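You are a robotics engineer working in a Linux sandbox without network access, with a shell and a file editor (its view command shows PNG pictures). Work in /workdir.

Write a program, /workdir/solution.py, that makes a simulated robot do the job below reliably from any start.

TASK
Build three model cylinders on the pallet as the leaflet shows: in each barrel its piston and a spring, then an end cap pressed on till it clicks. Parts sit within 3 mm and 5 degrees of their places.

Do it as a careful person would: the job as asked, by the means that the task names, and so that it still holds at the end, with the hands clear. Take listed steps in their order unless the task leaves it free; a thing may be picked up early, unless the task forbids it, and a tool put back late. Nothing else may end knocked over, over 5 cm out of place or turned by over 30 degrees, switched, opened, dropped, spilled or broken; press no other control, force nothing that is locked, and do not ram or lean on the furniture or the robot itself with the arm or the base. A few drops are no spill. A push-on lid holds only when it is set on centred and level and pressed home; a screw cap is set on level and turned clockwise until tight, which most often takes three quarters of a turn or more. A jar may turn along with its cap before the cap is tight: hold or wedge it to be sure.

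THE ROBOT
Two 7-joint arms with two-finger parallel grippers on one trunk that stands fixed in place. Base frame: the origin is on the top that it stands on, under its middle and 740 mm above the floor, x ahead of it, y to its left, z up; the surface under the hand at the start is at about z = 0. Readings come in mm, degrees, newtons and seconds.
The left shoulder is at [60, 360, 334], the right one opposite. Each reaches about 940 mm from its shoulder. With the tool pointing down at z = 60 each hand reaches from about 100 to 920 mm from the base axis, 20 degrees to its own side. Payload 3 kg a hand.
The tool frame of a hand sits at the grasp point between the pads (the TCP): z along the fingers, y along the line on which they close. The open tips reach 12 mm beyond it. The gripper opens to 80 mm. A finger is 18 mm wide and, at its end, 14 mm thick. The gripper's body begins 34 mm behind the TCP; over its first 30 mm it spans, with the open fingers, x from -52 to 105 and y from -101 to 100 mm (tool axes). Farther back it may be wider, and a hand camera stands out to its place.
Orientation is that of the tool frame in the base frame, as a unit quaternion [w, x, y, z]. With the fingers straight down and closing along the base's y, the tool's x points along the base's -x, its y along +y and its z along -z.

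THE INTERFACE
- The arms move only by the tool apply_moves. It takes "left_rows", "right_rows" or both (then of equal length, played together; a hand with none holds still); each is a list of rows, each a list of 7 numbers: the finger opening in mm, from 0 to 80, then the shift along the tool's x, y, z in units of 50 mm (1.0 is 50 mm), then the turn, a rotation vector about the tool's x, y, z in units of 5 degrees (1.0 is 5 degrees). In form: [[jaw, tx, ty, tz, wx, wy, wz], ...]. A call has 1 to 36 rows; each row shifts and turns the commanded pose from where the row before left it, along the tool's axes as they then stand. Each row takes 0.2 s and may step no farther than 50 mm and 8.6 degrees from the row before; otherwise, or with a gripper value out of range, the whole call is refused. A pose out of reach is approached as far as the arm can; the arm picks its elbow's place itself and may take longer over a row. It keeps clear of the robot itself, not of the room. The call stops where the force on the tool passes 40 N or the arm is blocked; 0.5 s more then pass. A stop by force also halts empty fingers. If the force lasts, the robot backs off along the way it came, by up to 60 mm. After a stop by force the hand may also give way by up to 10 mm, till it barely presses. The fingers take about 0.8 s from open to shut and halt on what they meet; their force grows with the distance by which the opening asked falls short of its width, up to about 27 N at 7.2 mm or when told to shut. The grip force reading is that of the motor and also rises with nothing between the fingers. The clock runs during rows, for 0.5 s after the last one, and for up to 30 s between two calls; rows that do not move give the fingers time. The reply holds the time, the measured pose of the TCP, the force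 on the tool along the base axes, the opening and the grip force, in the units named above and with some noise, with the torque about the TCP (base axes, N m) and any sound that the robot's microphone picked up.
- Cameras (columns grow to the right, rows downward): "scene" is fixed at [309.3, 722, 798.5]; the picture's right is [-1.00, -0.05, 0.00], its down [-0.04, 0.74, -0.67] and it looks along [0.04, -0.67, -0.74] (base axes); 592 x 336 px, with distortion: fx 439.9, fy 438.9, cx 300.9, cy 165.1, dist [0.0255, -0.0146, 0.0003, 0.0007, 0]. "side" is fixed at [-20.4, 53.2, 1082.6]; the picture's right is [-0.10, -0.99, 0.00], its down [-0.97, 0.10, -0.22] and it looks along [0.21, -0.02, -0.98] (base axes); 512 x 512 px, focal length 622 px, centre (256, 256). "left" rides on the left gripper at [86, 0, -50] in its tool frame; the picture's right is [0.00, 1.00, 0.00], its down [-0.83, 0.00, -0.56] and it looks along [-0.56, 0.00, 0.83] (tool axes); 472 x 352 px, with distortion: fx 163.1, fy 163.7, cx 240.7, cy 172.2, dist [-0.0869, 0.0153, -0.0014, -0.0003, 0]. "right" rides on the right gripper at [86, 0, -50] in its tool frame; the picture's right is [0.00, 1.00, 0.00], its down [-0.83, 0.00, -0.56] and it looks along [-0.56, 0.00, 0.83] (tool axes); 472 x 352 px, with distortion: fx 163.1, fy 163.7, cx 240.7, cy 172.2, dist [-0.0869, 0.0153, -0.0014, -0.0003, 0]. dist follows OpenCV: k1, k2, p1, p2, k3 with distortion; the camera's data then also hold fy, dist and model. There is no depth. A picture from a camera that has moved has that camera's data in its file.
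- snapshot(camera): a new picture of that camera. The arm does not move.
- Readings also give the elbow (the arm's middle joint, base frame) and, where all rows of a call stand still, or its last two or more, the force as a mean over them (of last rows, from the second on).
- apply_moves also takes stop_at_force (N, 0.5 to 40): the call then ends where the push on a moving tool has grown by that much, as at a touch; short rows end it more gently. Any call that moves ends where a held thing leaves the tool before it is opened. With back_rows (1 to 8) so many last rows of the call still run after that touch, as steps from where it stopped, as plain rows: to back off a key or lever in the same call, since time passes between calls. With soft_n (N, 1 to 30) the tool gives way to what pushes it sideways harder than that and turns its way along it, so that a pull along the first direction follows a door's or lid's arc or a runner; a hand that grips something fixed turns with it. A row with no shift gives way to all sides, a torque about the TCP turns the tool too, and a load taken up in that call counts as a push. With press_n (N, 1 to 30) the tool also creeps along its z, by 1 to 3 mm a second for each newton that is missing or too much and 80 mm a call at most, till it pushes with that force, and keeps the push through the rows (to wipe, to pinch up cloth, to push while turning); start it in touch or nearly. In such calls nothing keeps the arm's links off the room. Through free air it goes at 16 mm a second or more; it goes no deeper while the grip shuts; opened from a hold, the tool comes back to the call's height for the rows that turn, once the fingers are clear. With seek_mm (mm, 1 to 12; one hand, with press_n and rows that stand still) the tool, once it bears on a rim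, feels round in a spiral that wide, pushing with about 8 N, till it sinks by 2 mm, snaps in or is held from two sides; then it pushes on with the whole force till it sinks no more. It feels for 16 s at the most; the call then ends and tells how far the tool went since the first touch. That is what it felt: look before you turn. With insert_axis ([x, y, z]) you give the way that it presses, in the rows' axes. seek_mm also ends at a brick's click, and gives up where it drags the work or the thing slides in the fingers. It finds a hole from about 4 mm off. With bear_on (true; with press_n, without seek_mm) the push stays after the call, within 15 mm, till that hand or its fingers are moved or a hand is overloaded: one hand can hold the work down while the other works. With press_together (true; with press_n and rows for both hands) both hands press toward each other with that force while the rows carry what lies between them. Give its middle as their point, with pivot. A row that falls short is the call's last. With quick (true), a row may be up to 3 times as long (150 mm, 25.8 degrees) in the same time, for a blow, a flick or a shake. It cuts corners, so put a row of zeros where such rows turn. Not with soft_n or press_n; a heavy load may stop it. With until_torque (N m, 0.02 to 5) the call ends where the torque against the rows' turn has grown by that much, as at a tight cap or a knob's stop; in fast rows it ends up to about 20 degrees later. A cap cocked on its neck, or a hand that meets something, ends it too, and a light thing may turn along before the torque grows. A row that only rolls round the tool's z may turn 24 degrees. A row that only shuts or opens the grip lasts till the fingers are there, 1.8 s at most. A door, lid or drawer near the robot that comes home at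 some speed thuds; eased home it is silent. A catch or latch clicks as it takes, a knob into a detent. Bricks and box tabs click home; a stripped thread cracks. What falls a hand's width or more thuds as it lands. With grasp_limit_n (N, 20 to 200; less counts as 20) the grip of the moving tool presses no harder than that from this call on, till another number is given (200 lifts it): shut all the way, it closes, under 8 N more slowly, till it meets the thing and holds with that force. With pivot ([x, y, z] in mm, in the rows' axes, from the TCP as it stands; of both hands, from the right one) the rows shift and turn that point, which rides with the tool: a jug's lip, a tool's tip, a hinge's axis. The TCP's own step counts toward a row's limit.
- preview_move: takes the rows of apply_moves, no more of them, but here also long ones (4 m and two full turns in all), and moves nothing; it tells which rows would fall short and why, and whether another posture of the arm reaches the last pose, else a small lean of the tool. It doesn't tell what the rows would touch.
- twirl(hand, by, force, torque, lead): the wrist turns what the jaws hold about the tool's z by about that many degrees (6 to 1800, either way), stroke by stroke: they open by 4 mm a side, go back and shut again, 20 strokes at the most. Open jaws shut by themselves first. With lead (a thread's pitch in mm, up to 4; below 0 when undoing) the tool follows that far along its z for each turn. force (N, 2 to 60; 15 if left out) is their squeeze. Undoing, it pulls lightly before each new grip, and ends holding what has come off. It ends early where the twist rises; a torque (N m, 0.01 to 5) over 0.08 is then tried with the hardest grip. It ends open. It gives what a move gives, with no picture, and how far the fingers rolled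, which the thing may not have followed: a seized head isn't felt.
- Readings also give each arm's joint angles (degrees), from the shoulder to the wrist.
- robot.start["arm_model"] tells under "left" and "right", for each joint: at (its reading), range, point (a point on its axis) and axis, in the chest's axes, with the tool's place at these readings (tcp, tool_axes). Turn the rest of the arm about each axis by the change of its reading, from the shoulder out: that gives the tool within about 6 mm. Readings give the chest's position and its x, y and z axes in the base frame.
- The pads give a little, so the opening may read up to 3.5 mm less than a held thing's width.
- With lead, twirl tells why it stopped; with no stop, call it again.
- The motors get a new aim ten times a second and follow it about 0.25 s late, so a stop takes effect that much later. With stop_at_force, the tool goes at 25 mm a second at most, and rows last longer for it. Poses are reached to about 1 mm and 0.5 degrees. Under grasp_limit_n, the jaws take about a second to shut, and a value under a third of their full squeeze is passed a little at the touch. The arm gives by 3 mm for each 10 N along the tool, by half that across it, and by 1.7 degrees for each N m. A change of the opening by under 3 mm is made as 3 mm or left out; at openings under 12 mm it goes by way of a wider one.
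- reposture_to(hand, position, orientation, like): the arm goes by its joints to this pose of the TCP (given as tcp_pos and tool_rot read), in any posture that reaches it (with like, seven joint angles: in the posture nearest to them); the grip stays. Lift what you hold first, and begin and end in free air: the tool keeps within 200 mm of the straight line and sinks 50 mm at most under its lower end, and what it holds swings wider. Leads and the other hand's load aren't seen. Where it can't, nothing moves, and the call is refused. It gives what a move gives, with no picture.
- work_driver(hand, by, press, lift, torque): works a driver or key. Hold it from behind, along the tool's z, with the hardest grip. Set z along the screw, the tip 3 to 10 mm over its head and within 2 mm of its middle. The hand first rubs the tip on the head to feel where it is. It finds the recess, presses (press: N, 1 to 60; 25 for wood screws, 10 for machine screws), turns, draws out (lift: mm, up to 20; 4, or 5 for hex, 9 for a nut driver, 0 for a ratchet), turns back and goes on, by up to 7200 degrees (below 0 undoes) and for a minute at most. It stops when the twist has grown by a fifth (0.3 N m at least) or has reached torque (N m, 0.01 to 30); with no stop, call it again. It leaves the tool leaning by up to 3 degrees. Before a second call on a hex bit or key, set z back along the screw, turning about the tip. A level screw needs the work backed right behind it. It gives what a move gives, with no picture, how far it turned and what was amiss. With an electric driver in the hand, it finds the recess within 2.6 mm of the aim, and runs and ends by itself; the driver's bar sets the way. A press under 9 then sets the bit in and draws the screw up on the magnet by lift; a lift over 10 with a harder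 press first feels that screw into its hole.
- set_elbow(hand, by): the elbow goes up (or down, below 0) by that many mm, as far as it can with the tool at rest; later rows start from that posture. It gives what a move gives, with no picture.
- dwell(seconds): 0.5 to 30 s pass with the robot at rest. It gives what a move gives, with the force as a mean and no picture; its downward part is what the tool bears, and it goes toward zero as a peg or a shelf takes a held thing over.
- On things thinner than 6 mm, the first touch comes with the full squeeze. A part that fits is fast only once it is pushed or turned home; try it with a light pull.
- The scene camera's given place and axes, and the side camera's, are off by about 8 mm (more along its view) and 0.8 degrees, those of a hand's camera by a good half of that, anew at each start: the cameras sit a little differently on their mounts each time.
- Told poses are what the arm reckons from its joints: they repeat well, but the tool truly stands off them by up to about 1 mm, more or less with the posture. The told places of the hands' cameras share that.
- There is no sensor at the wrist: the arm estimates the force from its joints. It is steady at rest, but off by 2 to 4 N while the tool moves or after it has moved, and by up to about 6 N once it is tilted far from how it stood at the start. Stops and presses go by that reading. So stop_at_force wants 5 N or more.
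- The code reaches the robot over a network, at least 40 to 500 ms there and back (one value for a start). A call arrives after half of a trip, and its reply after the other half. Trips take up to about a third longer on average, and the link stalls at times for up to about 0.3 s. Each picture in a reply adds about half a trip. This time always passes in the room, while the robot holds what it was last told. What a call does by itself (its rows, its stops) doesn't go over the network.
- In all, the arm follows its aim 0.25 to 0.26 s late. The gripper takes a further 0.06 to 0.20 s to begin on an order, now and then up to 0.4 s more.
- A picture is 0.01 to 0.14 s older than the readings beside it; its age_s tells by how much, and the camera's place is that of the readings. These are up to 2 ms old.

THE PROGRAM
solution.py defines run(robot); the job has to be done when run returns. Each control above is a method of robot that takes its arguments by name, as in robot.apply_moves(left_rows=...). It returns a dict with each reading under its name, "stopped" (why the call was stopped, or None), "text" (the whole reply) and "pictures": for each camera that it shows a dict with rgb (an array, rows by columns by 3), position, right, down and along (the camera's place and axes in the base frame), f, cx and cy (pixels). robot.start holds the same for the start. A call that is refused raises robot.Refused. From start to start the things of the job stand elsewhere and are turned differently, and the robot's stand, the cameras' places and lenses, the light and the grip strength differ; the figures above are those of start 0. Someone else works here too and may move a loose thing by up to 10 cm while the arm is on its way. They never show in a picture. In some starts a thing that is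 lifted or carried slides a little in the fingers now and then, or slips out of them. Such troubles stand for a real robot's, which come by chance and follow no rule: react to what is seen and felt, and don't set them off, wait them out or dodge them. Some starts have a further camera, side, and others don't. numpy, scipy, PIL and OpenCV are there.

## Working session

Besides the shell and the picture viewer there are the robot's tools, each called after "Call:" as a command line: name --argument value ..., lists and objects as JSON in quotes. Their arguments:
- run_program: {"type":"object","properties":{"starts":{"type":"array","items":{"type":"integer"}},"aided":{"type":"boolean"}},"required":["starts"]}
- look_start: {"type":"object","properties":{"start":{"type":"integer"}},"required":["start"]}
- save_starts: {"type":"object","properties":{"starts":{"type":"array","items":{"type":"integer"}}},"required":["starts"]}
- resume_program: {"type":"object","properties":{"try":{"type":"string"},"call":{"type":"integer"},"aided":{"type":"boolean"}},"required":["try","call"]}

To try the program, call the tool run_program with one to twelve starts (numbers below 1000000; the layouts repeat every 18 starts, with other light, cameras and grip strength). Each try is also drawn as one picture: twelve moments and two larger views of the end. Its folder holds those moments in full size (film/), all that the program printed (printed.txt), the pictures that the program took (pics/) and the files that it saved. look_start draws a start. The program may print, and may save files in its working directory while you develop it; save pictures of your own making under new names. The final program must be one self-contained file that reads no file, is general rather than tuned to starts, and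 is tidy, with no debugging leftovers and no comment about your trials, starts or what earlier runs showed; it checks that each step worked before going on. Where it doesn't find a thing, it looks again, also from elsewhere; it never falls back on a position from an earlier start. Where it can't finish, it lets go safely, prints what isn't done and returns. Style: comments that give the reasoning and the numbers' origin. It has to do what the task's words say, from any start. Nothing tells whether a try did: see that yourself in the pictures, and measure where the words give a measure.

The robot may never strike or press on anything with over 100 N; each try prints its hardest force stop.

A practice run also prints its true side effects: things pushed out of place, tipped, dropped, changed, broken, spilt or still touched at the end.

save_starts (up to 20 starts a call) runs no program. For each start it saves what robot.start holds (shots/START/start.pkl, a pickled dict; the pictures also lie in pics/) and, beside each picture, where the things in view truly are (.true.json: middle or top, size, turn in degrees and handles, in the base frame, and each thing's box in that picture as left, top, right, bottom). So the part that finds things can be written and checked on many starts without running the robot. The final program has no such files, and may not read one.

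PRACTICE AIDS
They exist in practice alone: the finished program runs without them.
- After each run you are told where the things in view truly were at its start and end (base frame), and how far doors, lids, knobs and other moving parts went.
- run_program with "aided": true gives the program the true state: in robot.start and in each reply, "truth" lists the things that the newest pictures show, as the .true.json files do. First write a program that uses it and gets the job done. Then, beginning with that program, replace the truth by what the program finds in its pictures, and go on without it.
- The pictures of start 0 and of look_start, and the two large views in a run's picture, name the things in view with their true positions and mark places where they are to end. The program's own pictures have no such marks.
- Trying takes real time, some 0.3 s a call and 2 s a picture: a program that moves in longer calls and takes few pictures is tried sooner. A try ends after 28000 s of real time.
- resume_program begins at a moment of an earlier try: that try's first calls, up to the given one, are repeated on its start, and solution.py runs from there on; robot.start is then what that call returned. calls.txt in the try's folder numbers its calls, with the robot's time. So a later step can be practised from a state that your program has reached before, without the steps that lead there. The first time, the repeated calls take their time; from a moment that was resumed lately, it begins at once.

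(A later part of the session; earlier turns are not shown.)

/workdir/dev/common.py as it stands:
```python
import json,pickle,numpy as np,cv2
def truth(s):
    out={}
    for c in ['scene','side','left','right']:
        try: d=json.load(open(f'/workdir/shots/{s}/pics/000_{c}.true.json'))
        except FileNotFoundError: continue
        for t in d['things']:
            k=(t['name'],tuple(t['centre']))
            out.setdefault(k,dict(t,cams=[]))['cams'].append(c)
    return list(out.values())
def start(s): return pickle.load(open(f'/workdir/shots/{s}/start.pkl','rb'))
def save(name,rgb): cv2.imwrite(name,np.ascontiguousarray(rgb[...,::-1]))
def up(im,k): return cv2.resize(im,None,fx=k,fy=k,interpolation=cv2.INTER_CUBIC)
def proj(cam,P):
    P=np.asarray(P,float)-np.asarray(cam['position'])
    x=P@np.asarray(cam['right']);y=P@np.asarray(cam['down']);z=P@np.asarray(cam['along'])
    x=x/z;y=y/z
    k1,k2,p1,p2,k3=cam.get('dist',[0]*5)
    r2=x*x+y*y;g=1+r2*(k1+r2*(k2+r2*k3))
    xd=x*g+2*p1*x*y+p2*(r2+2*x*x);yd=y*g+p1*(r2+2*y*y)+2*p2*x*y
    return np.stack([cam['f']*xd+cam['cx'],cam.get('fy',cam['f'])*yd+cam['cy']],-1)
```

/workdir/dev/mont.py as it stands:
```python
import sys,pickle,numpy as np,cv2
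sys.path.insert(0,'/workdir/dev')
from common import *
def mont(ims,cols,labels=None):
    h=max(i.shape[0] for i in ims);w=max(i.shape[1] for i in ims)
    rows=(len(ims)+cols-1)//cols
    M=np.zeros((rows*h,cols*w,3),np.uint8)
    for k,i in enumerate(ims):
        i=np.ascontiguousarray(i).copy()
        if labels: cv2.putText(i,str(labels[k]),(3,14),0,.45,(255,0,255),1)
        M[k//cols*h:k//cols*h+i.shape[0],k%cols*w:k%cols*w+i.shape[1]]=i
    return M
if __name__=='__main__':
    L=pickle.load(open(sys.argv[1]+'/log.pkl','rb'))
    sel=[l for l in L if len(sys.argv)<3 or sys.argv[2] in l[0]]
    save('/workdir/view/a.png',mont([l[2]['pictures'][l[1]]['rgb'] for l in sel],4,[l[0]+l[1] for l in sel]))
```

```bash
cd /workdir; cat src/40_room.py src/45_pilot.py
```

```text
# --------------------------------------------------------------------------
# Keeping clear of things
# --------------------------------------------------------------------------

CLEAR = 4.0         # least room between the hand and anything else
ROOMY = 15.0        # more room than this is no better


def hand_boxes(jaw):
    """Boxes (low corner, high corner) in the tool frame that hold the hand.

    The documented span, x -52 to 105 and y +-101, is filled only by a narrow
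    plug and the camera; the body between them is 66 mm thick, and 50 mm at
    its ends. The fingers bend outward above their pads.
    """
    half = jaw / 2
    boxes = [((-33, -69, -130), (33, 69, -34)),         # body
             ((-25, -102, -130), (25, 102, -34)),
             ((-52, -18, -130), (0, 18, -45)),          # plug
             ((0, -22, -110), (88, 22, -40)),           # camera
             ((0, -22, -110), (106, 22, -56)),
             ((0, -22, -110), (118, 22, -68)),
             ((-50, -50, -260), (50, 50, -100))]        # wrist
    for inner, outer, width, back, front in ((half, half + 14, 9, -7, 12),
                                             (half, half + 27, 11, -34, -7)):
        boxes += [((-width, inner, back), (width, outer, front)),
                  ((-width, -outer, back), (width, -inner, front))]
    return np.array(boxes, float)


SEEN_BOXES = [0, 1, 7, 8, 9, 10]    # those that the hand's camera sees


def hand_depth(pitch):
    """How far the hand's lowest corner is under the TCP."""
    down = np.array([-np.sin(np.radians(pitch)), 0, np.cos(np.radians(pitch))])
    return (hand_boxes(0) * down).max(1).sum(1).max()


def balls(points, radius):
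    return np.c_[points, np.full(len(points), float(radius))]


def lattice(corner, *sides, spacing):
    """Points that fill the parallelogram or box spanned by `sides`."""
    shares = [np.linspace(0, 1, int(np.linalg.norm(side) / spacing) + 2)
              for side in sides]
    return np.array(corner) + np.array(list(product(*shares))) @ np.array(sides)


def pallet_balls(pallet):
    """The block's top, and the flat plate, 100 x 200 mm, that it is bolted to."""
    x, y = PALLET_HALF - 3
    top = lattice((-x, -y, PALLET_TOP - 3), (2 * x, 0, 0), (0, 2 * y, 0), spacing=7)
    plate = lattice((-48, -98, PLATE_TOP - 4), (96, 0, 0), (0, 196, 0), spacing=7)
    return balls(pallet.place(np.vstack([top, plate])), 4)


def leaflet_balls(leaflet):
    """Its two slopes, with 4 mm to spare for the doubt about where it stands."""
    width = np.array([0, 2 * LEAFLET_HALF, 0])
    inset = np.array([5, -LEAFLET_HALF, 0])
    front = lattice(inset, width, LEAFLET_RIDGE, spacing=12)
    rear = lattice(LEAFLET_REAR - width / 2, width, LEAFLET_RIDGE - LEAFLET_REAR,
                   spacing=12)
    return balls(leaflet.place(np.vstack([front, rear])), 9)


def partition_balls():
    """A partition stands behind the table, 750 mm ahead or a little more."""
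    return balls(lattice((765, -700, 0), (0, 1400, 0), (0, 0, 520), spacing=40), 30)


def robot_balls(arms):
    """The arms' feet and the post between them, grown by the berth that the
    robot keeps from itself, so that few plans fail its own check."""
    found = [(0, 0, 0, 62), (-70, 0, 0, 62), (30, 0, 98, 52), (55, 0, 98, 48), (0, 0, 60, 52)]
    found += [(0, 0, z, 60) for z in range(100, 400, 30)]
    for arm in arms:
        x, y, _ = arm.shoulder
        found += [(x - back, y, z, 96) for z in (0, 20) for back in (0, 45, 90)]
        found += [(x, y, z, 84) for z in range(50, 400, 25)]
    return np.array(found, float)


def clearance(pose, jaw, obstacles, held=None):
    """The room between the hand, with what it holds, and the obstacles (balls).

    The table is allowed as near as 2 mm, which grasps of low parts need.
    """
    if pose.pos[2] - hand_depth(pose.pitch) < 2:
        return 0.0
    boxes = hand_boxes(jaw)
    if held is not None:
        hull = held.hull()
        boxes = np.vstack([boxes, [[hull.min(0), hull.max(0)]]])
    middle, half = boxes.mean(1), (boxes[:, 1] - boxes[:, 0]) / 2
    local = (obstacles[:, :3] - pose.pos) @ pose.rot
    spare = obstacles[:, 3:] + ROOMY
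    near = ((local > boxes[:, 0].min(0) - spare)
            & (local < boxes[:, 1].max(0) + spare)).all(1)
    gaps = np.maximum(np.abs(local[near, None] - middle) - half, 0)
    gaps = np.linalg.norm(gaps, axis=2) - obstacles[near, 3:]
    return gaps.min(initial=ROOMY)


class Room:
    """What stands on the table, and how an arm gets past it."""

    def __init__(self, arms):
        self.robot = robot_balls(arms)
        self.pallet = self.leaflet = None
        self.fixtures = np.zeros((0, 4))
        self.bare_views = []        # of the pallet while it was empty
        self.loose = []
        self.sites = [Site(*entry) for entry in PLAN]

    def furnish(self, pallet, leaflet):
        self.pallet, self.leaflet = pallet, leaflet
        self.fixtures = np.vstack([pallet_balls(pallet), leaflet_balls(leaflet),
                                   partition_balls()])

    def built(self):
        return [part for site in self.sites for part in site.parts]

    def missing(self):
        """The kinds of the kit that are neither built in nor known to be loose."""
        return KIT - Counter(part.kind for part in self.loose + self.built())

    def is_table(self, point):
        """Whether the place under the point is free of fixtures and the robot's feet."""
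        taken = np.vstack([self.fixtures, self.robot])
        gaps = np.linalg.norm(taken[:, :3] - flat(point) - 8 * UP, axis=1) - taken[:, 3]
        return gaps.min() > 3

    def obstacles(self, but=()):
        hulls = [balls(part.hull(), 1.5) for part in self.loose + self.built()
                 if part not in but]
        return np.vstack([self.robot, self.fixtures, *hulls])

    def strain(self, arm, pose):
        """The arm's strain at the pose; infinite if its wrist would hit something."""
        found = arm.posture(pose)
        if found is None:
            return np.inf
        angles, points = found
        elbow, wrist, flange = points[3], points[5], points[6]
        # The links near the wrist are up to 130 mm thick.
        for point in (wrist, (wrist + flange) / 2, wrist + (elbow - wrist) / 3):
            gaps = np.linalg.norm(self.fixtures[:, :3] - point, axis=1)
            if min(point[2], gaps.min(initial=np.inf)) < 85:
                return np.inf
        return arm.strain(angles)

    def is_free(self, arm, path):
        """Whether the hand has room all along. It may start with less, if
        that doesn't shrink on the first leg."""
        obstacles = self.obstacles()
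        at_start = clearance(path[0], arm.jaw, obstacles, arm.held)
        return all(clearance(pose, arm.jaw, obstacles, arm.held) >= least
                   for leg, least in ((path[:2], min(CLEAR, max(at_start - 1, 0.5))),
                                      (path[1:], CLEAR))
                   for pose in subdivided(leg, 15, 8))

    def routes(self, arm, goal):
        """Free paths to the goal: straight, or up, round the shoulder and down.

        Going round the shoulder keeps the joints between their values at the
        two ends. The lowest height carries a piston 10 mm over the cylinders,
        the highest over the leaflet. An end that lies between the robot's
        feet is left or entered from the front.
        """
        if np.isinf(self.strain(arm, goal)):
            return
        start = arm.pose
        near = np.linalg.norm(start.pos - goal.pos) < 130 and abs(start.yaw - goal.yaw) < 30
        if near and min(start.pos[2], goal.pos[2]) > 55 and self.is_free(arm, [start, goal]):
            yield [goal]
        for height, fronts in product((150, 200, 260, 330), ((0, 0), (110, 0), (0, 110))):
            up, down = (self.risen(pose, height) for pose in (start, goal))
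            out, back = (pose.shifted([front, 0, 0]) for pose, front in zip((up, down), fronts))
            arc = []
            for share in np.linspace(0, 1, 5):
                pose = out.toward(back, share)
                radius, azimuth = (
                    measure(out.pos) * (1 - share) + measure(back.pos) * share
                    for measure in (arm.radius, arm.azimuth))
                pos = flat(arm.shoulder) + turn_by(UP * azimuth) @ [radius, 0, pose.pos[2]]
                arc.append(pose._replace(pos=pos))
            path = [up, *arc, down, goal]
            if (self.is_free(arm, [start, *path])
                    and max(self.strain(arm, pose) for pose in arc[1:]) < 1.2):
                yield path

    @staticmethod
    def risen(pose, height):
        """The pose, drawn back along the fingers to at least that height."""
        rise = max(0.0, height - pose.pos[2])
        back = min(rise / np.cos(np.radians(pose.pitch)), 80)
        return pose.backed(back).at_height(pose.pos[2] + rise)


class Pilot:
    """Brings the hands from place to place. Only one arm is out at a time."""

    def __init__(self, arms, room):
        self.arms, self.room = arms, room

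    @staticmethod
    def ready_pose(arm):
        """High over the arm's own side, well above the leaflet."""
        return Pose(flat(arm.shoulder) + [380, 0, 370], 0.0, 0.0)

    def way(self, arm, goal, *onward):
        """A free path to the goal and on that the robot's own check passes, or None."""
        paths = ([*path, *onward] for path in islice(self.room.routes(arm, goal), 5))
        return next(filter(arm.allows, paths), None)

    def travel(self, arm, goal, *onward):
        """Go to the goal and on through further poses; False if there is no way."""
        arm.raise_elbow()
        path = self.way(arm, goal, *onward)
        if path:
            arm.follow(path)
        return bool(path)

    def reach(self, arm, goal, *onward):
        if not self.travel(arm, goal, *onward):
            raise Hindered

    def overhead(self, arm, point, pose, heights):
        """Bring the camera straight above the point, else the hand near `pose`.

        From above, a wrong idea of heights doesn't shift what is measured.
        At a negative pitch the camera would not see straight down.
        """
        for height in heights:
            above = aimed(flat(point), pose.yaw, max(pose.pitch, 0)).at_height(height)
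            if self.room.strain(arm, above) < 1 and self.travel(arm, above):
                return
        self.reach(arm, pose.backed(70))

    def withdraw(self, arm):
        """Bring the hand to its ready pose, from wherever it is.

        Close to the robot's own feet the way up may be barred till the hand
        has moved a little aside.
        """
        ready = self.ready_pose(arm)
        for aside in ((0, 0, 0), (0, 0, 60), (60, 0, 20), (0, 60, 20), (0, -60, 20)):
            nudge = [arm.pose, arm.pose.shifted(aside)]
            with suppress(Hindered):
                if any(aside) and self.room.is_free(arm, nudge) and arm.allows(nudge):
                    arm.follow(nudge)
                if self.travel(arm, ready):
                    break
        if arm.elbow_is_out or np.linalg.norm(arm.pos - ready.pos) > 10:
            arm.reposture(ready)

    def recover(self):
        """After a mishap, draw the hand back the way it came and start afresh."""
        for arm in self.arms:
            if not arm.parked:
                with suppress(Hindered):
                    arm.follow([self.room.risen(arm.pose, 150)], step=20)
                self.withdraw(arm)

    def park(self, arm):
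        """Stand the arm up over its own foot, out of the other's way."""
        if not arm.parked:
            self.withdraw(arm)
            high = flat(arm.shoulder) + [230, 50 * arm.side, 720]
            arm.follow([Pose(high, 12.0 * arm.side, -30.0)], step=48)
            arm.parked = True

    def use(self, arm):
        for other in self.arms:
            if other is not arm:
                self.park(other)
        if arm.parked:
            arm.follow([self.ready_pose(arm)], step=48)

    def in_turn(self):
        """Bring out each arm in turn, beginning with the one that is out."""
        for arm in sorted(self.arms, key=lambda arm: arm.parked):
            self.use(arm)
            yield arm

    def pictures(self, arm, poses):
        return [arm.look() for pose in poses if self.travel(arm, pose)]


# --------------------------------------------------------------------------
# Choosing how to take and to put
# --------------------------------------------------------------------------

Grasp = namedtuple("Grasp", "arm part pose")
# A family of grasps: its pitches, the best first; for a lying part the hand's
# turns from across it; and whether only the fingers' very ends take hold.
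Style = namedtuple("Style", "pitches turns shallow", defaults=((), False))

# Fingers straight down are best. Near an arm's foot or the leaflet only a
# pitched hand fits. Beyond -29 and 53 degrees the camera or the plug would
# meet the table.
STRAIGHT = Style((0,))
LEANING = Style((8, -8, 15, -15))
ANY_PITCH = (0, 8, -8, 15, -15, 22, -22, 29, -29, 36, 42, 48, 53)
STANDING_STYLES = (Style(ANY_PITCH[:5]), Style(ANY_PITCH[5:9]), Style(ANY_PITCH[9:11]),
                   Style(ANY_PITCH[11:]), Style(ANY_PITCH, shallow=True))
# A fallen part is taken at one end of that range and stood up at the other,
# for which the fingers have to close across it. Failing that, it is taken by
# its ends or even askew, and laid down in a better place.
UPRIGHTING = Style((53, 48, -29), (0, -8, 8))
FALLEN_STYLES = (UPRIGHTING, Style((42, -22), (0, -8, 8)), Style(ANY_PITCH, range(0, 360, 90)),
                 Style(ANY_PITCH, range(0, 360, 10), shallow=True))


def opening(part, pose):
    """The jaws' width on the way to a part: 7 mm to spare on each side."""
    closing = pose.rot[:, 1]
    if abs(part.axis @ closing) < 0.2:
        return part.shape.width + 14
    return 2 * np.abs((part.hull() - pose.pos) @ closing).max() + 14


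def letting_go(shape):
    return shape.width + 10


def grasp_pose(part, yaw, pitch, shallow):
    """The pose for taking the part."""
    if part.lying:
        # Past the middle, the fingers clear a piston's disc. Their tips must
        # get under the line along which a round part is widest.
        point = part.foot + part.axis * part.height * 0.55
        tips = point[2] - (2.5 if shallow else tip_depth(pitch))
    else:
        point = part.middle
        tips = part.highest - 7 if shallow else part.lowest + part.shape.grip - 12
    # The pallet's height is known less well than the table's.
    height = max(tips, part.lowest + (2.5 if part.lowest < 5 else 5.5)) + tip_depth(pitch)
    # A pitched finger's lowest corner lies ahead of the TCP, so the TCP keeps
    # back to bring that corner to the point.
    back = 11 * np.sin(np.radians(pitch)) ** 2 * np.sign(pitch)
    return Pose(flat(point) + turn_by(UP * yaw) @ [back, 0, height], yaw, pitch)


def grasp_poses(arm, part, pitch, style):
    """At turn 0 the hand points at a lying part's foot, so that tilting back raises its top."""
    turns = range(0, 360, 10)
    if part.lying:
        turns = bearing(part.axis) + 180 * (pitch < 0) + np.array(style.turns)
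    return [grasp_pose(part, yaw, pitch, style.shallow)
            for turn in turns for yaw in arm.windings(turn, part.foot)]


class Planner:
    """Finds poses that the hand fits into and the arm takes with ease."""

    def __init__(self, arms, room):
        self.arms, self.room = arms, room
        self.failed = []        # (arm, pose)

    def failures(self, arm, pose):
        return sum(other is arm and np.linalg.norm(pose.pos - bad.pos) < 25
                   and abs(pose.yaw - bad.yaw) < 25 and abs(pose.pitch - bad.pitch) < 10
                   for other, bad in self.failed)

    def options(self, arm, poses, jaw, obstacles, held=None):
        """(cost, pose) for the best few of the poses, cheapest first."""
        rated = []
        for pose in poses:
            room = min(clearance(pose.backed(by), jaw, obstacles, held) for by in (0, 25, 70))
            failures = self.failures(arm, pose)
            if room >= CLEAR and failures < 3:
                twist = abs(pose.yaw - arm.azimuth(pose.pos) * 0.7)
                rated.append(((ROOMY - room) / 8 + twist / 150 + failures, pose))
        strained = ((cost, max(self.room.strain(arm, pose.backed(by)) for by in (0, 70)), pose)
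                    for cost, pose in sorted(rated, key=first))
        easy = ((cost + strain, pose) for cost, strain, pose in strained if strain < 1)
        return sorted(islice(easy, 6), key=first)

    def grasps(self, parts, arms, style):
        """The ways to take one of the parts, best first."""
        found = []
        for part, arm, pitch in product(parts, arms, style.pitches):
            if arm.radius(part.foot) < 900:
                poses = grasp_poses(arm, part, pitch, style)
                jaw = max((opening(part, pose) for pose in poses), default=0)
                # A part that lies on the pallet is in the way, so it goes first.
                effort = (arm.radius(part.foot) / 600 + 0.3 * arm.parked
                          + style.pitches.index(pitch) / 8 - 2 * (part.lowest > 5))
                found += [(cost + effort, Grasp(arm, part, pose)) for cost, pose in self.options(
                    arm, poses, jaw, self.room.obstacles(but=[part]))]
        return [grasp for _, grasp in sorted(found, key=first)]

    def grasp_groups(self, site):
        """Groups of grasps for what the site wants; the later ones need more steps."""
        parts = [part for part in self.room.loose if part.kind == site.wanted]
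        standing = [part for part in parts if part.standing]
        fallen = [part for part in parts if not part.standing]
        builders = self.builders(site)
        for style in FALLEN_STYLES:
            yield self.grasps(fallen, self.arms, style)
        for style in (STRAIGHT, LEANING):
            yield self.grasps(standing, builders, style)
        for style in STANDING_STYLES:
            yield self.grasps(standing, self.arms, style)

    def insertions(self, arm, site, pitch):
        """The hand's poses at the end of putting in what the site wants, best first."""
        part = site.seated(arm.pallet)
        # A spring is let go above its seat, when the tips are at the barrel's rim.
        tips = max(part.foot[2] + part.shape.grip - 12, RIM + 1 if site.parts else 0)
        pos = flat(part.foot) + UP * (tips + tip_depth(pitch))
        poses = [Pose(pos, yaw, pitch) for turn in range(0, 360, 15)
                 for yaw in arm.windings(turn + arm.pallet.yaw, pos)]
        obstacles = self.room.obstacles(but=site.parts)
        return [pose for _, pose in self.options(arm, poses, letting_go(part.shape), obstacles)]

    def builders(self, site):
        return [arm for arm in self.arms if self.insertions(arm, site, 0.0)]

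    @staticmethod
    def resting_pitches(arm):
        """Pitches for setting the held part down, best first.

        Let go within 25 degrees of upright, any part settles on its foot. If
        the hand can't tilt that far, it had better lie squarely than topple.
        """
        def cost(pitch):
            part = arm.held.moved(Pose(None, 0, pitch).rot, 0)
            tilt = abs(wrapped(pitch - arm.upright_pitch))
            fall = max(0, hand_depth(pitch) + 2.5 + part.lowest)
            return min(tilt, 25 + abs(tilt - 90), 40 + abs(tilt - 180)) + 3 * fall

        if arm.holds_askew:
            return [arm.pose.pitch]
        return sorted([np.clip(arm.upright_pitch, -42, 60), *range(-42, 61, 6)], key=cost)

    def free_spots(self, arm, takers):
        """Open places on the table that one of the takers reaches well, nearest first.

        They keep away from the arms' feet, and from where the part came from.
        """
        obstacles = self.room.obstacles()
        spots = lattice((140, -500, 0), (400, 0, 0), (0, 1000, 0), spacing=35)
        spots = [spot for spot in spots
                 if min(other.radius(spot) for other in self.arms) > 300
                 and any(370 < taker.radius(spot) < 780 for taker in takers)
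                 and np.linalg.norm(spot - flat(arm.pos)) > 80
                 and (np.linalg.norm(obstacles[:, :2] - spot[:2], axis=1)
                      - obstacles[:, 3]).min() > 55]
        return sorted(spots, key=lambda spot: np.linalg.norm(spot - flat(arm.pos)))

    def set_downs(self, arm, site):
        """(pose, Part as it will rest) for places from where the part can go on."""
        held, obstacles = arm.held, self.room.obstacles()
        builders = self.builders(site) or self.arms
        for pitch in self.resting_pitches(arm)[:4]:
            upright = (Pose(None, 0, pitch).rot @ held.axis)[2] > 0.7
            takers, style = (builders, STRAIGHT) if upright else (self.arms, UPRIGHTING)
            for spot in self.free_spots(arm, takers)[:30]:
                poses = []
                for turn in range(0, 360, 20):
                    part = held.moved(Pose(None, turn, pitch).rot, 0)
                    pos = spot - flat(part.middle) + UP * max(-part.lowest, hand_depth(pitch) + 2.5)
                    poses += [Pose(pos, yaw, pitch) for yaw in arm.windings(turn, spot)]
                for _, pose in self.options(arm, poses, letting_go(held.shape), obstacles, held)[:2]:
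                    axis = max(resting_axes(held.shape), key=lambda axis: axis @ pose.rot @ held.axis)
                    resting = Part(held.kind, spot, axis).resting_at(spot)
                    if self.grasps([resting], takers, style):
                        yield pose, resting
```

```bash
cd /workdir; cat src/50_job.py src/90_log.py
```

```text
# --------------------------------------------------------------------------
# The job
# --------------------------------------------------------------------------

# Places of the camera for a look over one arm's half of the table: x, y to
# the arm's side, and yaw to that side. The overview is taken from 360 mm,
# which keeps the fingers above the leaflet while its place is unknown.
OVERVIEW = ((385, 380, 0), (330, 190, -15), (330, 10, -20))
SWEEP = ((385, 420, 0), (290, 440, 15), (260, 520, 65), (260, 230, -30), (385, 220, 0),
         (385, 20, -10), (220, 50, -25), (230, 60, -80))
SECOND_SWEEP = ((430, 560, 20), (200, 560, 50), (330, 330, 0), (440, 290, -20),
                (300, 130, -10), (230, 200, -90), (170, 0, -45))
# Views round a point: yaw, pitch, and the camera's way back from it and over it.
ROUND_VIEWS = ((0, 0, 60, 150), (-60, 0, 50, 130), (-35, 28, 15, 160), (0, 30, 10, 170),
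               (60, 0, 50, 130), (35, -10, 60, 130), (0, 0, 40, 110))

# Parts go in if they are within 1.5 mm. After a miss, the places round about
# are tried, first toward and away from the camera, where sight is least sure.
PECKS = ((0, 0), (1.5, 0), (-1.5, 0), (0, 1.5), (0, -1.5), (3, 0), (-3, 0))

# A part takes 2 steps, or 4 if it has to be set down between, and 4 more for
# each fall.
STEPS_PER_PART = 24


def sweep_poses(arm, places, height):
    return [aimed((x, y * arm.side, height), yaw * arm.side, 15) for x, y, yaw in places]


def poses_round(arm, point):
    poses = []
    for yaw, pitch, back, height in ROUND_VIEWS:
        yaw = yaw * arm.side + arm.azimuth(point) * 0.7
        poses.append(aimed(point + turn_by(UP * yaw) @ [-back, 0, height], yaw, pitch))
    return poses


def pallet_poses(arm, pallet, higher):
    return poses_round(arm, pallet.origin + (PALLET_TOP + higher) * UP)


class Job:

    def __init__(self, robot):
        self.robot = robot
        self.arms = [Arm(robot, "left"), Arm(robot, "right")]
        self.room = Room(self.arms)
        self.pilot = Pilot(self.arms, self.room)
        self.planner = Planner(self.arms, self.room)
        self.aim = None             # (arm, pose) of the step under way
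        self.unfound = Counter()    # what the last search didn't find
        self.searches = 0           # since the last part went in
        self.begun = False          # whether any part has been reached for
        self.fruitless = 0          # times in a row that there was nothing to take

    # ---- looking

    def survey(self):
        """Find the pallet and the leaflet, learn how the cameras sit, find the parts."""
        for arm in self.arms:
            arm.follow([self.room.risen(arm.pose, 370)])
        views = []
        for places in (OVERVIEW, SWEEP, SECOND_SWEEP):
            for arm in self.pilot.in_turn():
                views += self.pilot.pictures(arm, sweep_poses(arm, places, 360))
            pallet, leaflet = find_pallet(views), find_leaflet(views)
            if pallet and leaflet:
                break
        else:
            raise Trouble("the pallet or the leaflet is not to be found")
        self.room.furnish(pallet, leaflet)
        for arm in self.pilot.in_turn():
            self.calibrate(arm, pallet)
        middle = np.mean([arm.pallet.origin for arm in self.arms], axis=0)
        self.room.furnish(Frame(middle, self.arms[0].pallet.yaw), find_leaflet(views) or leaflet)
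        self.search()

    def calibrate(self, arm, pallet):
        """Picture the pallet from several sides, till the pictures agree."""
        for higher in (0, 20, 40):
            views = self.pilot.pictures(arm, pallet_poses(arm, pallet, higher))
            if len(views) >= 4:
                lens_fix, seen, share = fit_camera(views, pallet)
                # A good fit puts over nine tenths of the edges in place.
                if share > 0.75:
                    arm.lens_fix, arm.pallet = lens_fix, seen
                    self.room.bare_views += views[:4]
                    return
        raise Trouble(f"the {arm.name} hand's camera doesn't make out the pallet")

    def search(self):
        """Find the loose parts anew; from more places if that didn't do at first."""
        views, known = [], self.room.loose
        height = 290 - 25 * (self.searches % 3)
        for thorough in (False, True):
            for arm in self.pilot.in_turn():
                poses = sweep_poses(arm, SECOND_SWEEP if thorough else SWEEP, height)
                # A dropped part may stand on the pallet, so the hand keeps higher.
                poses += pallet_poses(arm, self.room.pallet, 40)[1:5] * thorough
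                views += self.pilot.pictures(arm, poses)
            self.room.loose, doubts = [], 0
            for part in candidates(views, self.room):
                if self.is_as_expected(part, known):
                    self.room.loose.append(part)
                elif doubts < 5:
                    doubts += not self.examine(part)
            self.unfound = self.room.missing()
            if not self.unfound and self.searches == 0:
                break
        self.searches += 1

    def is_as_expected(self, part, known):
        """Whether the part stands where it stood, or the work hasn't begun."""
        return part.standing and part.lowest < 5 and (not self.begun or any(
            other.kind == part.kind and other.standing
            and np.linalg.norm(other.foot - part.foot) < 6 for other in known))

    def examine(self, guess):
        """Look at a place from close by and all round; note the part if it is there."""
        self.room.loose.append(guess)
        views = []
        for arm in self.pilot.in_turn():
            for higher in (10, 60):
                if len(views) < 4:
                    views += self.pilot.pictures(arm, poses_round(arm, guess.middle + higher * UP))
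            if len(views) >= 3:
                break
        part = recognise(views, guess, self.room) if views else None
        self.room.loose[-1:] = [part] if part else []
        return bool(part)

    # ---- taking

    def fetch(self, site):
        """Take a part of the kind that the site wants."""
        if self.fruitless or self.room.missing() - self.unfound:
            self.search()
        self.fruitless += 1
        for grasps in self.planner.grasp_groups(site):
            for arm in dict.fromkeys(grasp.arm for grasp in grasps):
                self.fruitless = 0
                self.pilot.use(arm)
                for _, part, pose in [grasp for grasp in grasps if grasp.arm is arm][:6]:
                    arm.jaw = opening(part, pose)
                    if self.pilot.way(arm, pose.backed(70), pose, self.room.risen(pose, 150)):
                        self.aim = arm, pose
                        return self.pick(arm, part, pose)
                    self.planner.failed.append((arm, pose))
        if self.fruitless > 3:
            self.fruitless = 0
            raise Trouble("it is not to be found, or lies where no hand fits")
        return self.pilot.recover()

    def track(self, arm, part, views, within):
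        """Look at the part again; False if it has moved too far for the plan to hold."""
        views.append(arm.look())
        seen = sight_part(views, part)
        if seen is None:
            self.room.loose.remove(part)
            return False
        steady = np.linalg.norm(seen.middle - part.middle) < within and seen.axis @ part.axis > 0.99
        part.foot, part.axis = seen.foot, seen.axis
        return steady

    def pick(self, arm, part, pose):
        """Take the part, looking at it from above, from close by and between the fingers."""
        def aim():
            return pose.shifted(part.middle - expected)

        self.begun = True
        views, expected = [], part.middle
        self.pilot.overhead(arm, part.middle, pose, (75, 110, 150, 190))
        if not self.track(arm, part, views, 4):
            return
        # The tips stop 8 mm over the part before they go round it.
        over = part.highest + 8 + tip_depth(pose.pitch) - pose.pos[2]
        over /= np.cos(np.radians(pose.pitch))
        self.pilot.reach(arm, aim().backed(70), aim().backed(over))
        if self.track(arm, part, views, 2.5):
            arm.slide([aim().pos - arm.pos], 3, stop_at_force=TOUCH)
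            if np.linalg.norm(aim().pos - arm.pos) > 3:
                raise Hindered
            if self.track(arm, part, views, 2.5):
                self.room.loose.remove(part)
                arm.open_to(0)
                if arm.grips(part.shape) or part.lying and not arm.is_empty:
                    arm.take(part)
                else:
                    arm.open_to(opening(part, pose) + 4)
        arm.follow([arm.pose.backed(70)], step=25)

    # ---- putting

    def release(self, arm, shape):
        arm.held = None
        arm.open_to(max(letting_go(shape), arm.read("grip_width") + 10))
        arm.follow([arm.pose.backed(60)], step=20)

    def put_down(self, arm, site):
        """Set the held part down where it can be taken in a better way."""
        for pose, resting in islice(self.planner.set_downs(arm, site), 16):
            above = pose.shifted(40 * UP)
            if self.pilot.way(arm, above, pose, pose.backed(60), self.room.risen(pose, 150)):
                self.aim = arm, pose
                # The last 14 mm are felt, in case the part has slid down in the fingers.
                self.pilot.reach(arm, above, pose.shifted(14 * UP))
                arm.slide([(pose.pos[2] - 1 - arm.pos[2]) * UP], 2, stop_at_force=TOUCH)
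                self.release(arm, resting.shape)
                return self.examine(resting)
            self.planner.failed.append((arm, pose))
        raise Hindered

    def stance(self, arm, site, pitch):
        """A pose at the site that the hand has a way to, or None."""
        for pose in self.planner.insertions(arm, site, pitch):
            if self.pilot.way(arm, pose.at_height(150), pose):
                self.aim = arm, pose
                return pose
            self.planner.failed.append((arm, pose))
        return None

    def any_stance(self, site):
        for arm in self.pilot.in_turn():
            pose = self.stance(arm, site, 0.0)
            if pose:
                return arm, pose
        raise Hindered

    def sight_seat(self, arm, site, pose):
        """The wanted part where it belongs, as seen from above; None if the barrel is gone."""
        part = site.seated(arm.pallet)
        self.pilot.overhead(arm, part.foot, pose, (150, 190))
        view = arm.look()
        arm.held = sight_held(view, arm.held)
        if not site.parts:
            part.foot[:2] = sight_pocket(view, arm.pallet, site)[:2]
            return part
        barrel = sight_part([view], site.parts[0])
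        # A barrel has 1.3 mm of play in its pocket.
        if barrel is None or np.linalg.norm(flat(barrel.foot - part.foot)) > 4.5:
            site.parts.clear()
            return None
        part.foot[:2] = barrel.foot[:2]
        return part

    def insert(self, arm, site):
        """Put the held part in at the site; False if it is still in the hand."""
        if arm.held.kind != site.wanted or arm.holds_askew or abs(arm.upright_pitch) > 16:
            return False
        pose = self.stance(arm, site, arm.upright_pitch)
        seated = pose and self.sight_seat(arm, site, pose)
        if not seated:
            return False
        entry = max([PALLET_TOP] + [part.highest for part in site.parts])

        def hovering(aside, gap):
            foot = flat(seated.foot) + turn_by(UP * pose.yaw) @ [*aside, entry + gap]
            return arm.placing(foot, pose.yaw, arm.upright_pitch)

        self.pilot.reach(arm, hovering((0, 0), 25), hovering((0, 0), 10))
        arm.heard_snap = False
        for aside in PECKS:
            arm.held = sight_held(arm.look(), arm.held)
            if abs(arm.upright_pitch - pose.pitch) > 12:
                break
            if abs(arm.upright_pitch - arm.pose.pitch) > 2:
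                arm.follow([hovering(aside, 10)], step=10)
            arm.line_up(hovering(aside, 6).pos)
            if self.lower(arm, seated, entry):
                site.parts.append(seated)
                self.release(arm, seated.shape)
                self.check(arm, site, pose)
                return True
            arm.slide([(hovering(aside, 10).pos[2] - arm.pos[2]) * UP], 8)
        self.planner.failed.append((arm, pose))
        return False

    @staticmethod
    def lower(arm, seated, entry):
        """Lower the held part toward its seat; False if it stops short."""
        goal = seated.foot[2] - 1
        if seated.shape is not BARREL:
            # The fingertips stay over the barrel's rim, and the part falls the rest.
            tips = arm.pos[2] - tip_depth(arm.pose.pitch)
            goal = max(goal, arm.carried().foot[2] - (tips - RIM - 1))
        for force in (TOUCH, FIRM):
            arm.slide([(goal - arm.carried().foot[2]) * UP], 2, stop_at_force=force)
            foot = arm.carried().foot[2]
            # A miss stops 6 mm short or more; a cap's catch holds it 1.5 mm up.
            if foot - max(goal, seated.foot[2]) < (4.5 if seated.shape is CAP else 3):
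                return True
            if foot > entry - 5:
                break
        return False

    def shows(self, arm, pose, part):
        self.pilot.overhead(arm, part.foot, pose, (115, 150))
        return shows_seated(arm.look(), part)

    def check(self, arm, site, pose):
        """The part that was felt to go in must be seen there, or found nowhere else."""
        if not self.shows(arm, pose, site.parts[-1]):
            part = site.parts.pop()
            self.search()
            if part.kind not in self.unfound:
                return
            site.parts.append(part)
        self.searches = 0

    def seek_dropped(self, site):
        """Search for a part that fell. If it's nowhere else, it may have fallen in."""
        self.pilot.recover()
        self.search()
        if site.wanted in self.unfound:
            arm, pose = self.any_stance(site)
            part = site.seated(arm.pallet)
            if self.shows(arm, pose, part):
                site.parts.append(part)

    def press_cap(self, site):
        """Grip the cap by its upper half, and press it till it clicks.

        The fingertips then stand 5 mm over the barrel's rim, which leaves room
        for the cap's way home and for the pads' give.
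        """
        arm, pose = self.any_stance(site)
        pose = Pose(flat(site.parts[-1].foot) + (RIM + 18) * UP, pose.yaw, 0.0)
        arm.jaw = letting_go(CAP)
        self.pilot.reach(arm, pose.shifted(30 * UP), pose)
        arm.line_up(pose.pos)
        arm.open_to(0)
        if not arm.grips(CAP):
            site.parts.pop()
            return self.release(arm, CAP)
        # Under load the arm also gives outward, by a quarter of its give along the tool.
        push = -UP - 0.25 * unit(flat(arm.pos - arm.shoulder))
        commanded = arm.pos
        # The catch takes about 15 N, which is 8 mm of command with the cap's own 2 mm.
        for depth in (10, 3, 3):
            pressed = arm.slide([push * depth], 2, stop_at_force=35)
            commanded = commanded + push * depth if pressed else arm.pos
            if not pressed or arm.heard_snap or arm.read("force")[2] > 32:
                break
        arm.slide([arm.pos - commanded], 2)
        site.clicked = arm.heard_snap
        if not site.clicked:
            self.planner.failed.append(self.aim)
        return self.release(arm, CAP)

    # ---- one step, and all of them

    def advance(self, site):
        """Do the next thing that the site needs."""
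        holder = next((arm for arm in self.arms if arm.held), None)
        try:
            if holder:
                if not self.insert(holder, site):
                    self.put_down(holder, site)
            elif len(site.parts) == len(site.kinds):
                self.press_cap(site)
            else:
                self.fetch(site)
        except Lost:
            self.seek_dropped(site)

    def attempt(self, step, *arguments):
        """Do a step. If a move fails, note the pose, get clear and return False."""
        self.aim = None
        try:
            step(*arguments)
            return True
        except (Hindered, self.robot.Refused):
            if self.aim:
                self.planner.failed.append(self.aim)
            with suppress(Hindered, Lost, self.robot.Refused):
                self.pilot.recover()
            return False

    def build(self):
        """Work layer by layer, as the leaflet's steps do."""
        if not any(self.attempt(self.survey) for _ in range(3)):
            raise Trouble("the arms can't get round the table")
        waiting, steps = list(self.room.sites), Counter()
        while waiting:
            site = min(waiting, key=lambda site: site.layer)
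            steps[site, site.layer] += 1
            try:
                if steps[site, site.layer] > STEPS_PER_PART:
                    raise Trouble("all tries failed")
                self.attempt(self.advance, site)
            except Trouble as trouble:
                print(f"Giving up on the {site.wanted} for the {site.kinds[0]}: {trouble}.")
                waiting.remove(site)
            if site.clicked:
                waiting.remove(site)

    def let_go(self, arm):
        """Set down what the hand still holds: on a free spot, else right below."""
        with suppress(Lost):
            if arm.held and not self.attempt(self.put_down, arm, self.room.sites[0]) and arm.held:
                arm.slide([-arm.carried().lowest * UP], 5, stop_at_force=TOUCH)
                self.attempt(self.release, arm, arm.held.shape)

    def finish(self):
        for arm in self.arms:
            self.let_go(arm)
        for arm in self.arms:
            self.attempt(self.pilot.park, arm)
        for site in self.room.sites:
            if not site.clicked:
                print(f"Not done: the cylinder with the {site.kinds[0]},",
                      f"from its {site.wanted} on.")


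def run(robot):
    job = Job(robot)
    try:
        job.build()
    except Trouble as trouble:
        print(f"Stopping: {trouble}.")
    job.finish()
# ---- practice only: logging
import pickle, sys, time, traceback
np.set_printoptions(suppress=True, precision=1, linewidth=200)
LOG = []; _F = []; NCALL = [0]; TRUTH = [None]
NAMES = {'red cylinder barrel': 'red barrel', 'black cylinder barrel': 'black barrel', 'silver cylinder barrel': 'silver barrel', 'brass rod piston': 'brass piston', 'nylon rod piston': 'nylon piston', 'return spring': 'spring', 'cylinder end cap': 'cap'}
def note(*a):
    if not _F: _F.append(open('log.txt', 'w'))
    print(f'[{NCALL[0]}]', *[round(float(x), 2) if isinstance(x, float) else x for x in a], file=_F[0], flush=True)
def nearest(part, truth):
    T = [t for t in truth or [] if NAMES.get(t['name']) == part.kind]
    if not T: return 'no truth'
    t = min(T, key=lambda t: np.linalg.norm(part.middle - t['centre']))
    return f"err {part.middle - t['centre']} tilt {t['tilt']}"
class Spy:
    def __init__(s, robot): s._r = robot; s.start = robot.start; s.Refused = robot.Refused; s.truth = robot.start.get('truth')
    def __getattr__(s, name):
        f = getattr(s._r, name)
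        def call(**kw):
            try: r = f(**kw)
            except s.Refused as e: note('EVENT refused', name, e); raise
            NCALL[0] += 1
            if name == 'snapshot': s.truth = TRUTH[0] = r.get('truth')
            if name == 'preview_move':
                if 'fall short' in r['text']: note('  preview', r['text'][:150])
            elif name != 'snapshot':
                h = kw.get('hand') or ('left' if 'left_rows' in kw else 'right')
                heard = [l for l in r['text'].split('\n') if l.startswith('heard')]
                note('  ', name[:5], h[0], len(kw.get(h + '_rows', [])), r[h + '_tcp_pos'], 'F', r[h + '_force'], 'w', r[h + '_grip_width'], 'q', [int(q) for q in r[h + '_joint angles']], 't', r['time'], (r['stopped'] or '')[:110], heard or '')
                if heard and 'snap' not in heard[0] or r['stopped'] and 'as much as was asked' not in r['stopped']: note('EVENT', (r['stopped'] or '')[:90], heard)
                if name == 'reposture_to': note('EVENT reposture')
            return r
        return call
_vinit = View.__init__
def vinit(v, picture, arm):
    _vinit(v, picture, arm); v.truth = arm.robot.truth
    f = sys._getframe(2); tag = f.f_code.co_name
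    if tag in ('pictures', '<listcomp>'): tag = f.f_back.f_code.co_name
    pic = dict(picture); pic['rgb'] = cv2.imencode('.png', np.ascontiguousarray(pic['rgb'][..., ::-1]))[1]
    held = arm.held and (arm.held.kind, arm.held.foot, arm.held.axis)
    part = f.f_locals.get('part'); site = f.f_locals.get('site')
    LOG.append(dict(tag=tag, call=NCALL[0], arm=arm.name, pic=pic, pos=arm.pos, rot=arm.rot, width=arm.read('grip_width'), truth=v.truth, held=held, fix=arm.lens_fix.copy(),
                    part=part and (part.kind, part.foot.copy(), part.axis.copy()), site=site and (site.offset, [(p.kind, p.foot.copy()) for p in site.parts])))
    v.index = len(LOG) - 1
    note('   look', v.index, tag)
View.__init__ = vinit
def wrap(owner, name, before=None, after=None):
    f = owner[name] if isinstance(owner, dict) else getattr(owner, name)
    static = not isinstance(owner, dict) and isinstance(owner.__dict__[name], staticmethod)
    def g(*a):
        if before: before(*a)
        r = f(*a)
        if after: after(r, *a)
        return r
    if isinstance(owner, dict): owner[name] = g
    else: setattr(owner, name, staticmethod(g) if static else g)
G = globals()
def searched(r, j):
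    truth = [t for e in LOG[-40:] for t in e['truth'] or []]
    errs = [(round(float(min([np.linalg.norm(p.middle - t['centre']) for t in truth if NAMES.get(t['name']) == p.kind], default=99)), 1), p.kind) for p in j.room.loose]
    note('STEP found', len(j.room.loose), 'view', len(LOG), 'worst', sorted(errs)[-1:], 'missing', dict(j.unfound), 'strays', [(p.kind, p.middle, p.axis) for p in j.room.loose if not p.standing or p.lowest > 5])
wrap(Job, 'search', before=lambda j: note('STEP search from view', len(LOG)), after=searched)
wrap(G, 'recognise', after=lambda r, v, g, room: note('STEP examine', g.kind, g.middle, g.axis, 'views', v[0].index, len(v), '->', *((r.middle, r.axis, float(close_merit(v, r)), nearest(r, [t for w in v for t in w.truth or []])) if r else ('refuted', nearest(g, [t for w in v for t in w.truth or []])))))
wrap(G, 'fit_camera', after=lambda r, v, p: note('STEP camera', len(v), r[0], r[1].origin, 'share', float(r[2])))
wrap(G, 'find_leaflet', after=lambda r, v: note('STEP leaflet', r and (r.origin, round(float(r.yaw), 1))))
wrap(G, 'sight_part', after=lambda r, v, p: note(*(('  sight', p.kind, r.foot, 'moved', r.foot - p.foot, nearest(r, v[-1].truth)) if r else ('EVENT unseen', p.kind, p.middle, nearest(p, v[-1].truth)))))
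def held_after(r, v, h):
    note('EVENT slid' if abs(r.foot[2] - h.foot[2]) > 1 or r.axis @ h.axis < 0.999 else '  held', h.kind, r.foot - h.foot, r.axis, nearest(r.moved(v.tool_rot, v.tool_pos), v.truth))
wrap(G, 'sight_held', after=held_after)
_bs = best_shift; SCORE = [0]
def best_shift(*a):
    r = _bs(*a); SCORE[0] = float(r[0]); return r
wrap(G, 'shows_seated', after=lambda r, v, p: note('STEP seated' if r else 'EVENT not seated', p.kind, SCORE[0], nearest(p, v.truth)))
wrap(Job, 'pick', before=lambda j, a, p, pose: note('STEP pick', p.kind, p.middle, p.axis if not p.standing else '', a.name, int(pose.yaw), pose.pitch))
wrap(Job, 'put_down', before=lambda j, a, s: note('STEP put_down', a.held.kind, float(a.upright_pitch)))
wrap(Job, 'release', before=lambda j, a, s: note('STEP release pitch', float(a.pose.pitch), a.pos) if a.pos[2] < 60 else 0)
wrap(Job, 'lower', after=lambda r, a, s, e: note('  lowered' if r else 'EVENT missed', s.kind, a.carried().foot))
wrap(Job, 'press_cap', after=lambda r, j, s: note('STEP clicked' if s.clicked else 'EVENT no click'))
wrap(Job, 'seek_dropped', before=lambda j, s: note('EVENT lost', s.wanted))
def recover_note(p):
    if sys.exc_info()[0] not in (None, Lost): note('EVENT hindered', [f'{f.name}:{f.lineno}' for f in traceback.extract_tb(sys.exc_info()[2]) if f.name != 'g'])
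    else: note('EVENT recover')
wrap(Pilot, 'recover', before=recover_note)
_run = run
def run(robot):
    t = time.time()
    try: _run(Spy(robot))
    except Exception:
        note('EVENT crash', traceback.format_exc()); print(traceback.format_exc()[-600:])
    finally:
        pickle.dump(LOG, open('log.pkl', 'wb')); note('STEP real', time.time() - t, 'cpu', time.process_time())
```

```bash
cd /workdir; ls -t dev | head -30; ls runs | tail -20; cat dev/ds.py; cat dev/build.py; cat dev/ed.py; cat dev/E dev/L
```

```text
t_top3.py
sol.py
t_far.py
t_rec2.py
t_inv3.py
t_rec.py
t_inv2.py
t_inv.py
t_false.py
t_fall2.py
ed.py
t_fall.py
q.py
t_top2.py
plan_test.py
E
t_crop.py
t_top.py
t_find.py
t_held.py
t_rims.py
t_over.py
t_close.py
t_score.py
ds.py
t_busy.py
t_leaf.py
fix.pkl
t_pal.py
L
012_start2
012_start3
012_start4
012_start5
012_start6
012_start7
012_start8
012_start9
013_start2
014_start2
015_start2
016_start2
017_start18
017_start19
017_start24
018_start18
019_start20
019_start21
019_start22
019_start23
import sys,pickle,numpy as np,cv2
sys.path.insert(0,'/workdir/dev')
from common import *
from mont import mont
def load(run):
    L=pickle.load(open(f'/workdir/runs/{run}/log.pkl','rb'))
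    for i,e in enumerate(L): e['i']=i
    return L
def rgb(e):
    r=e['pic']['rgb']
    return r if r.ndim==3 else cv2.imdecode(r,1)[...,::-1].copy()
def pic(e): return dict(e['pic'],rgb=rgb(e))
if __name__=='__main__':
    L=load(sys.argv[1]);sel=sys.argv[2]
    if sel[0].isdigit():
        idx=[]
        for s in sel.split(','):
            a=s.split('-');idx+=list(range(int(a[0]),int(a[-1])+1))
        S=[L[i] for i in idx]
    else: S=[e for e in L if sel in e['tag']]
    k=float(sys.argv[4]) if len(sys.argv)>4 else 1
    save('/workdir/view/a.png',mont([up(rgb(e),k) for e in S[:16]],int(sys.argv[3]) if len(sys.argv)>3 else 4,[f"{e['i']} {e['tag']} {e['arm'][0]}" for e in S]))
class FakeArm:
    def __init__(s,name): s.name=name;s.lens_fix=np.zeros(6);s.side=1 if name=='left' else -1
    def read(s,w): return s.width
def views(L,S,arms=None,sel=lambda e:True):
    arms=arms or {n:FakeArm(n) for n in('left','right')};out=[]
    for e in L:
        if not sel(e): continue
        a=arms[e['arm']];a.pos=e['pos'];a.rot=e['rot'];a.width=e['width']
        v=S.View(pic(e),a);v.e=e;v.truth=e['truth'];out.append(v)
    return out,arms
RUNS=[f'012_start{i}' for i in(1,2,3,4,5,6,7,8,9,10,11,13)]
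np.set_printoptions(suppress=True,precision=2,linewidth=200)
def thing(L,name): return [t for e in L for t in e['truth'] if name in t['name']][0]
def draw(v,strokes,k=3,box=None,col=(255,0,255),im=None):
    if im is None: im=up(np.clip(v.rgb,0,255).astype(np.uint8),k)
    for p in v.project(strokes[:,0]):
        c=tuple(((p+.5)*k-.5).round().astype(int).tolist());cv2.circle(im,c,1 if k>2 else 0,col if v.shows(p[None])[0] else (0,255,255),-1)
    return im
NAMES = {'red cylinder barrel': 'red barrel', 'black cylinder barrel': 'black barrel', 'silver cylinder barrel': 'silver barrel', 'brass rod piston': 'brass piston', 'nylon rod piston': 'nylon piston', 'return spring': 'spring', 'cylinder end cap': 'cap'}
def true_parts(S,truth):
    out=[]
    for t in truth:
        if t['name'] in NAMES:
            p=S.Part(NAMES[t['name']],np.zeros(3));p.foot=np.array(t['centre'],float);p.foot[2]=t['foot_top_z'][0];p.t=t
            if not any(np.linalg.norm(p.foot-q.foot)<3 and p.kind==q.kind for q in out): out.append(p)
    return out
def prepared(S,r,sel=lambda e:True):
    FIX=pickle.load(open('/workdir/dev/fix.pkl','rb'))
    L=load(r);arms={n:FakeArm(n) for n in('left','right')}
    for n,a in arms.items(): a.lens_fix=FIX[r][n][0];a.pallet=S.Frame(*FIX[r][n][1])
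    return L,arms
import sys,glob
parts=sorted(f for f in glob.glob('/workdir/src/*.py') if not f.split('/')[-1].startswith('9'))
src=''.join(open(f).read() for f in parts)
open('/workdir/dev/sol.py','w').write(src)
for extra in sys.argv[1:]:
    if extra!='-': src+='\n'+open(f'/workdir/src/{extra}.py').read()
if sys.argv[1:]: open('/workdir/solution.py','w').write(src.rstrip()+'\n')
def sub(f,a,b,n=1):
    import glob
    f=glob.glob(f'/workdir/src/{f}*')[0]
    s=open(f).read(); assert s.count(a)>=1,(f,a); open(f,'w').write(s.replace(a,b,n))
#!/bin/bash
# E run-glob [pattern] [width]
for r in /workdir/runs/$1; do echo "== $(basename $r)"; grep -E "${2:-EVENT}" $r/log.txt | sed 's/STEP //; s/np.float64//g; s/array//g; s/  */ /g; s/\[ /[/g' | cut -c1-${3:-170}; done
#!/bin/bash
# L rundir from to [width]
awk -F'[][]' -v a=$2 -v b=$3 '$2>=a && $2<=b' /workdir/runs/$1/log.txt | grep -v " look " | sed 's/stopped in row/STOP/; s/ (left hand)//; s/ (right hand)//; s/the force on the tool changed by as much as was asked.*/touch/; s/ hand would fall short//; s/   apply//; s/, / /g' | cut -c1-${4:-150}
```

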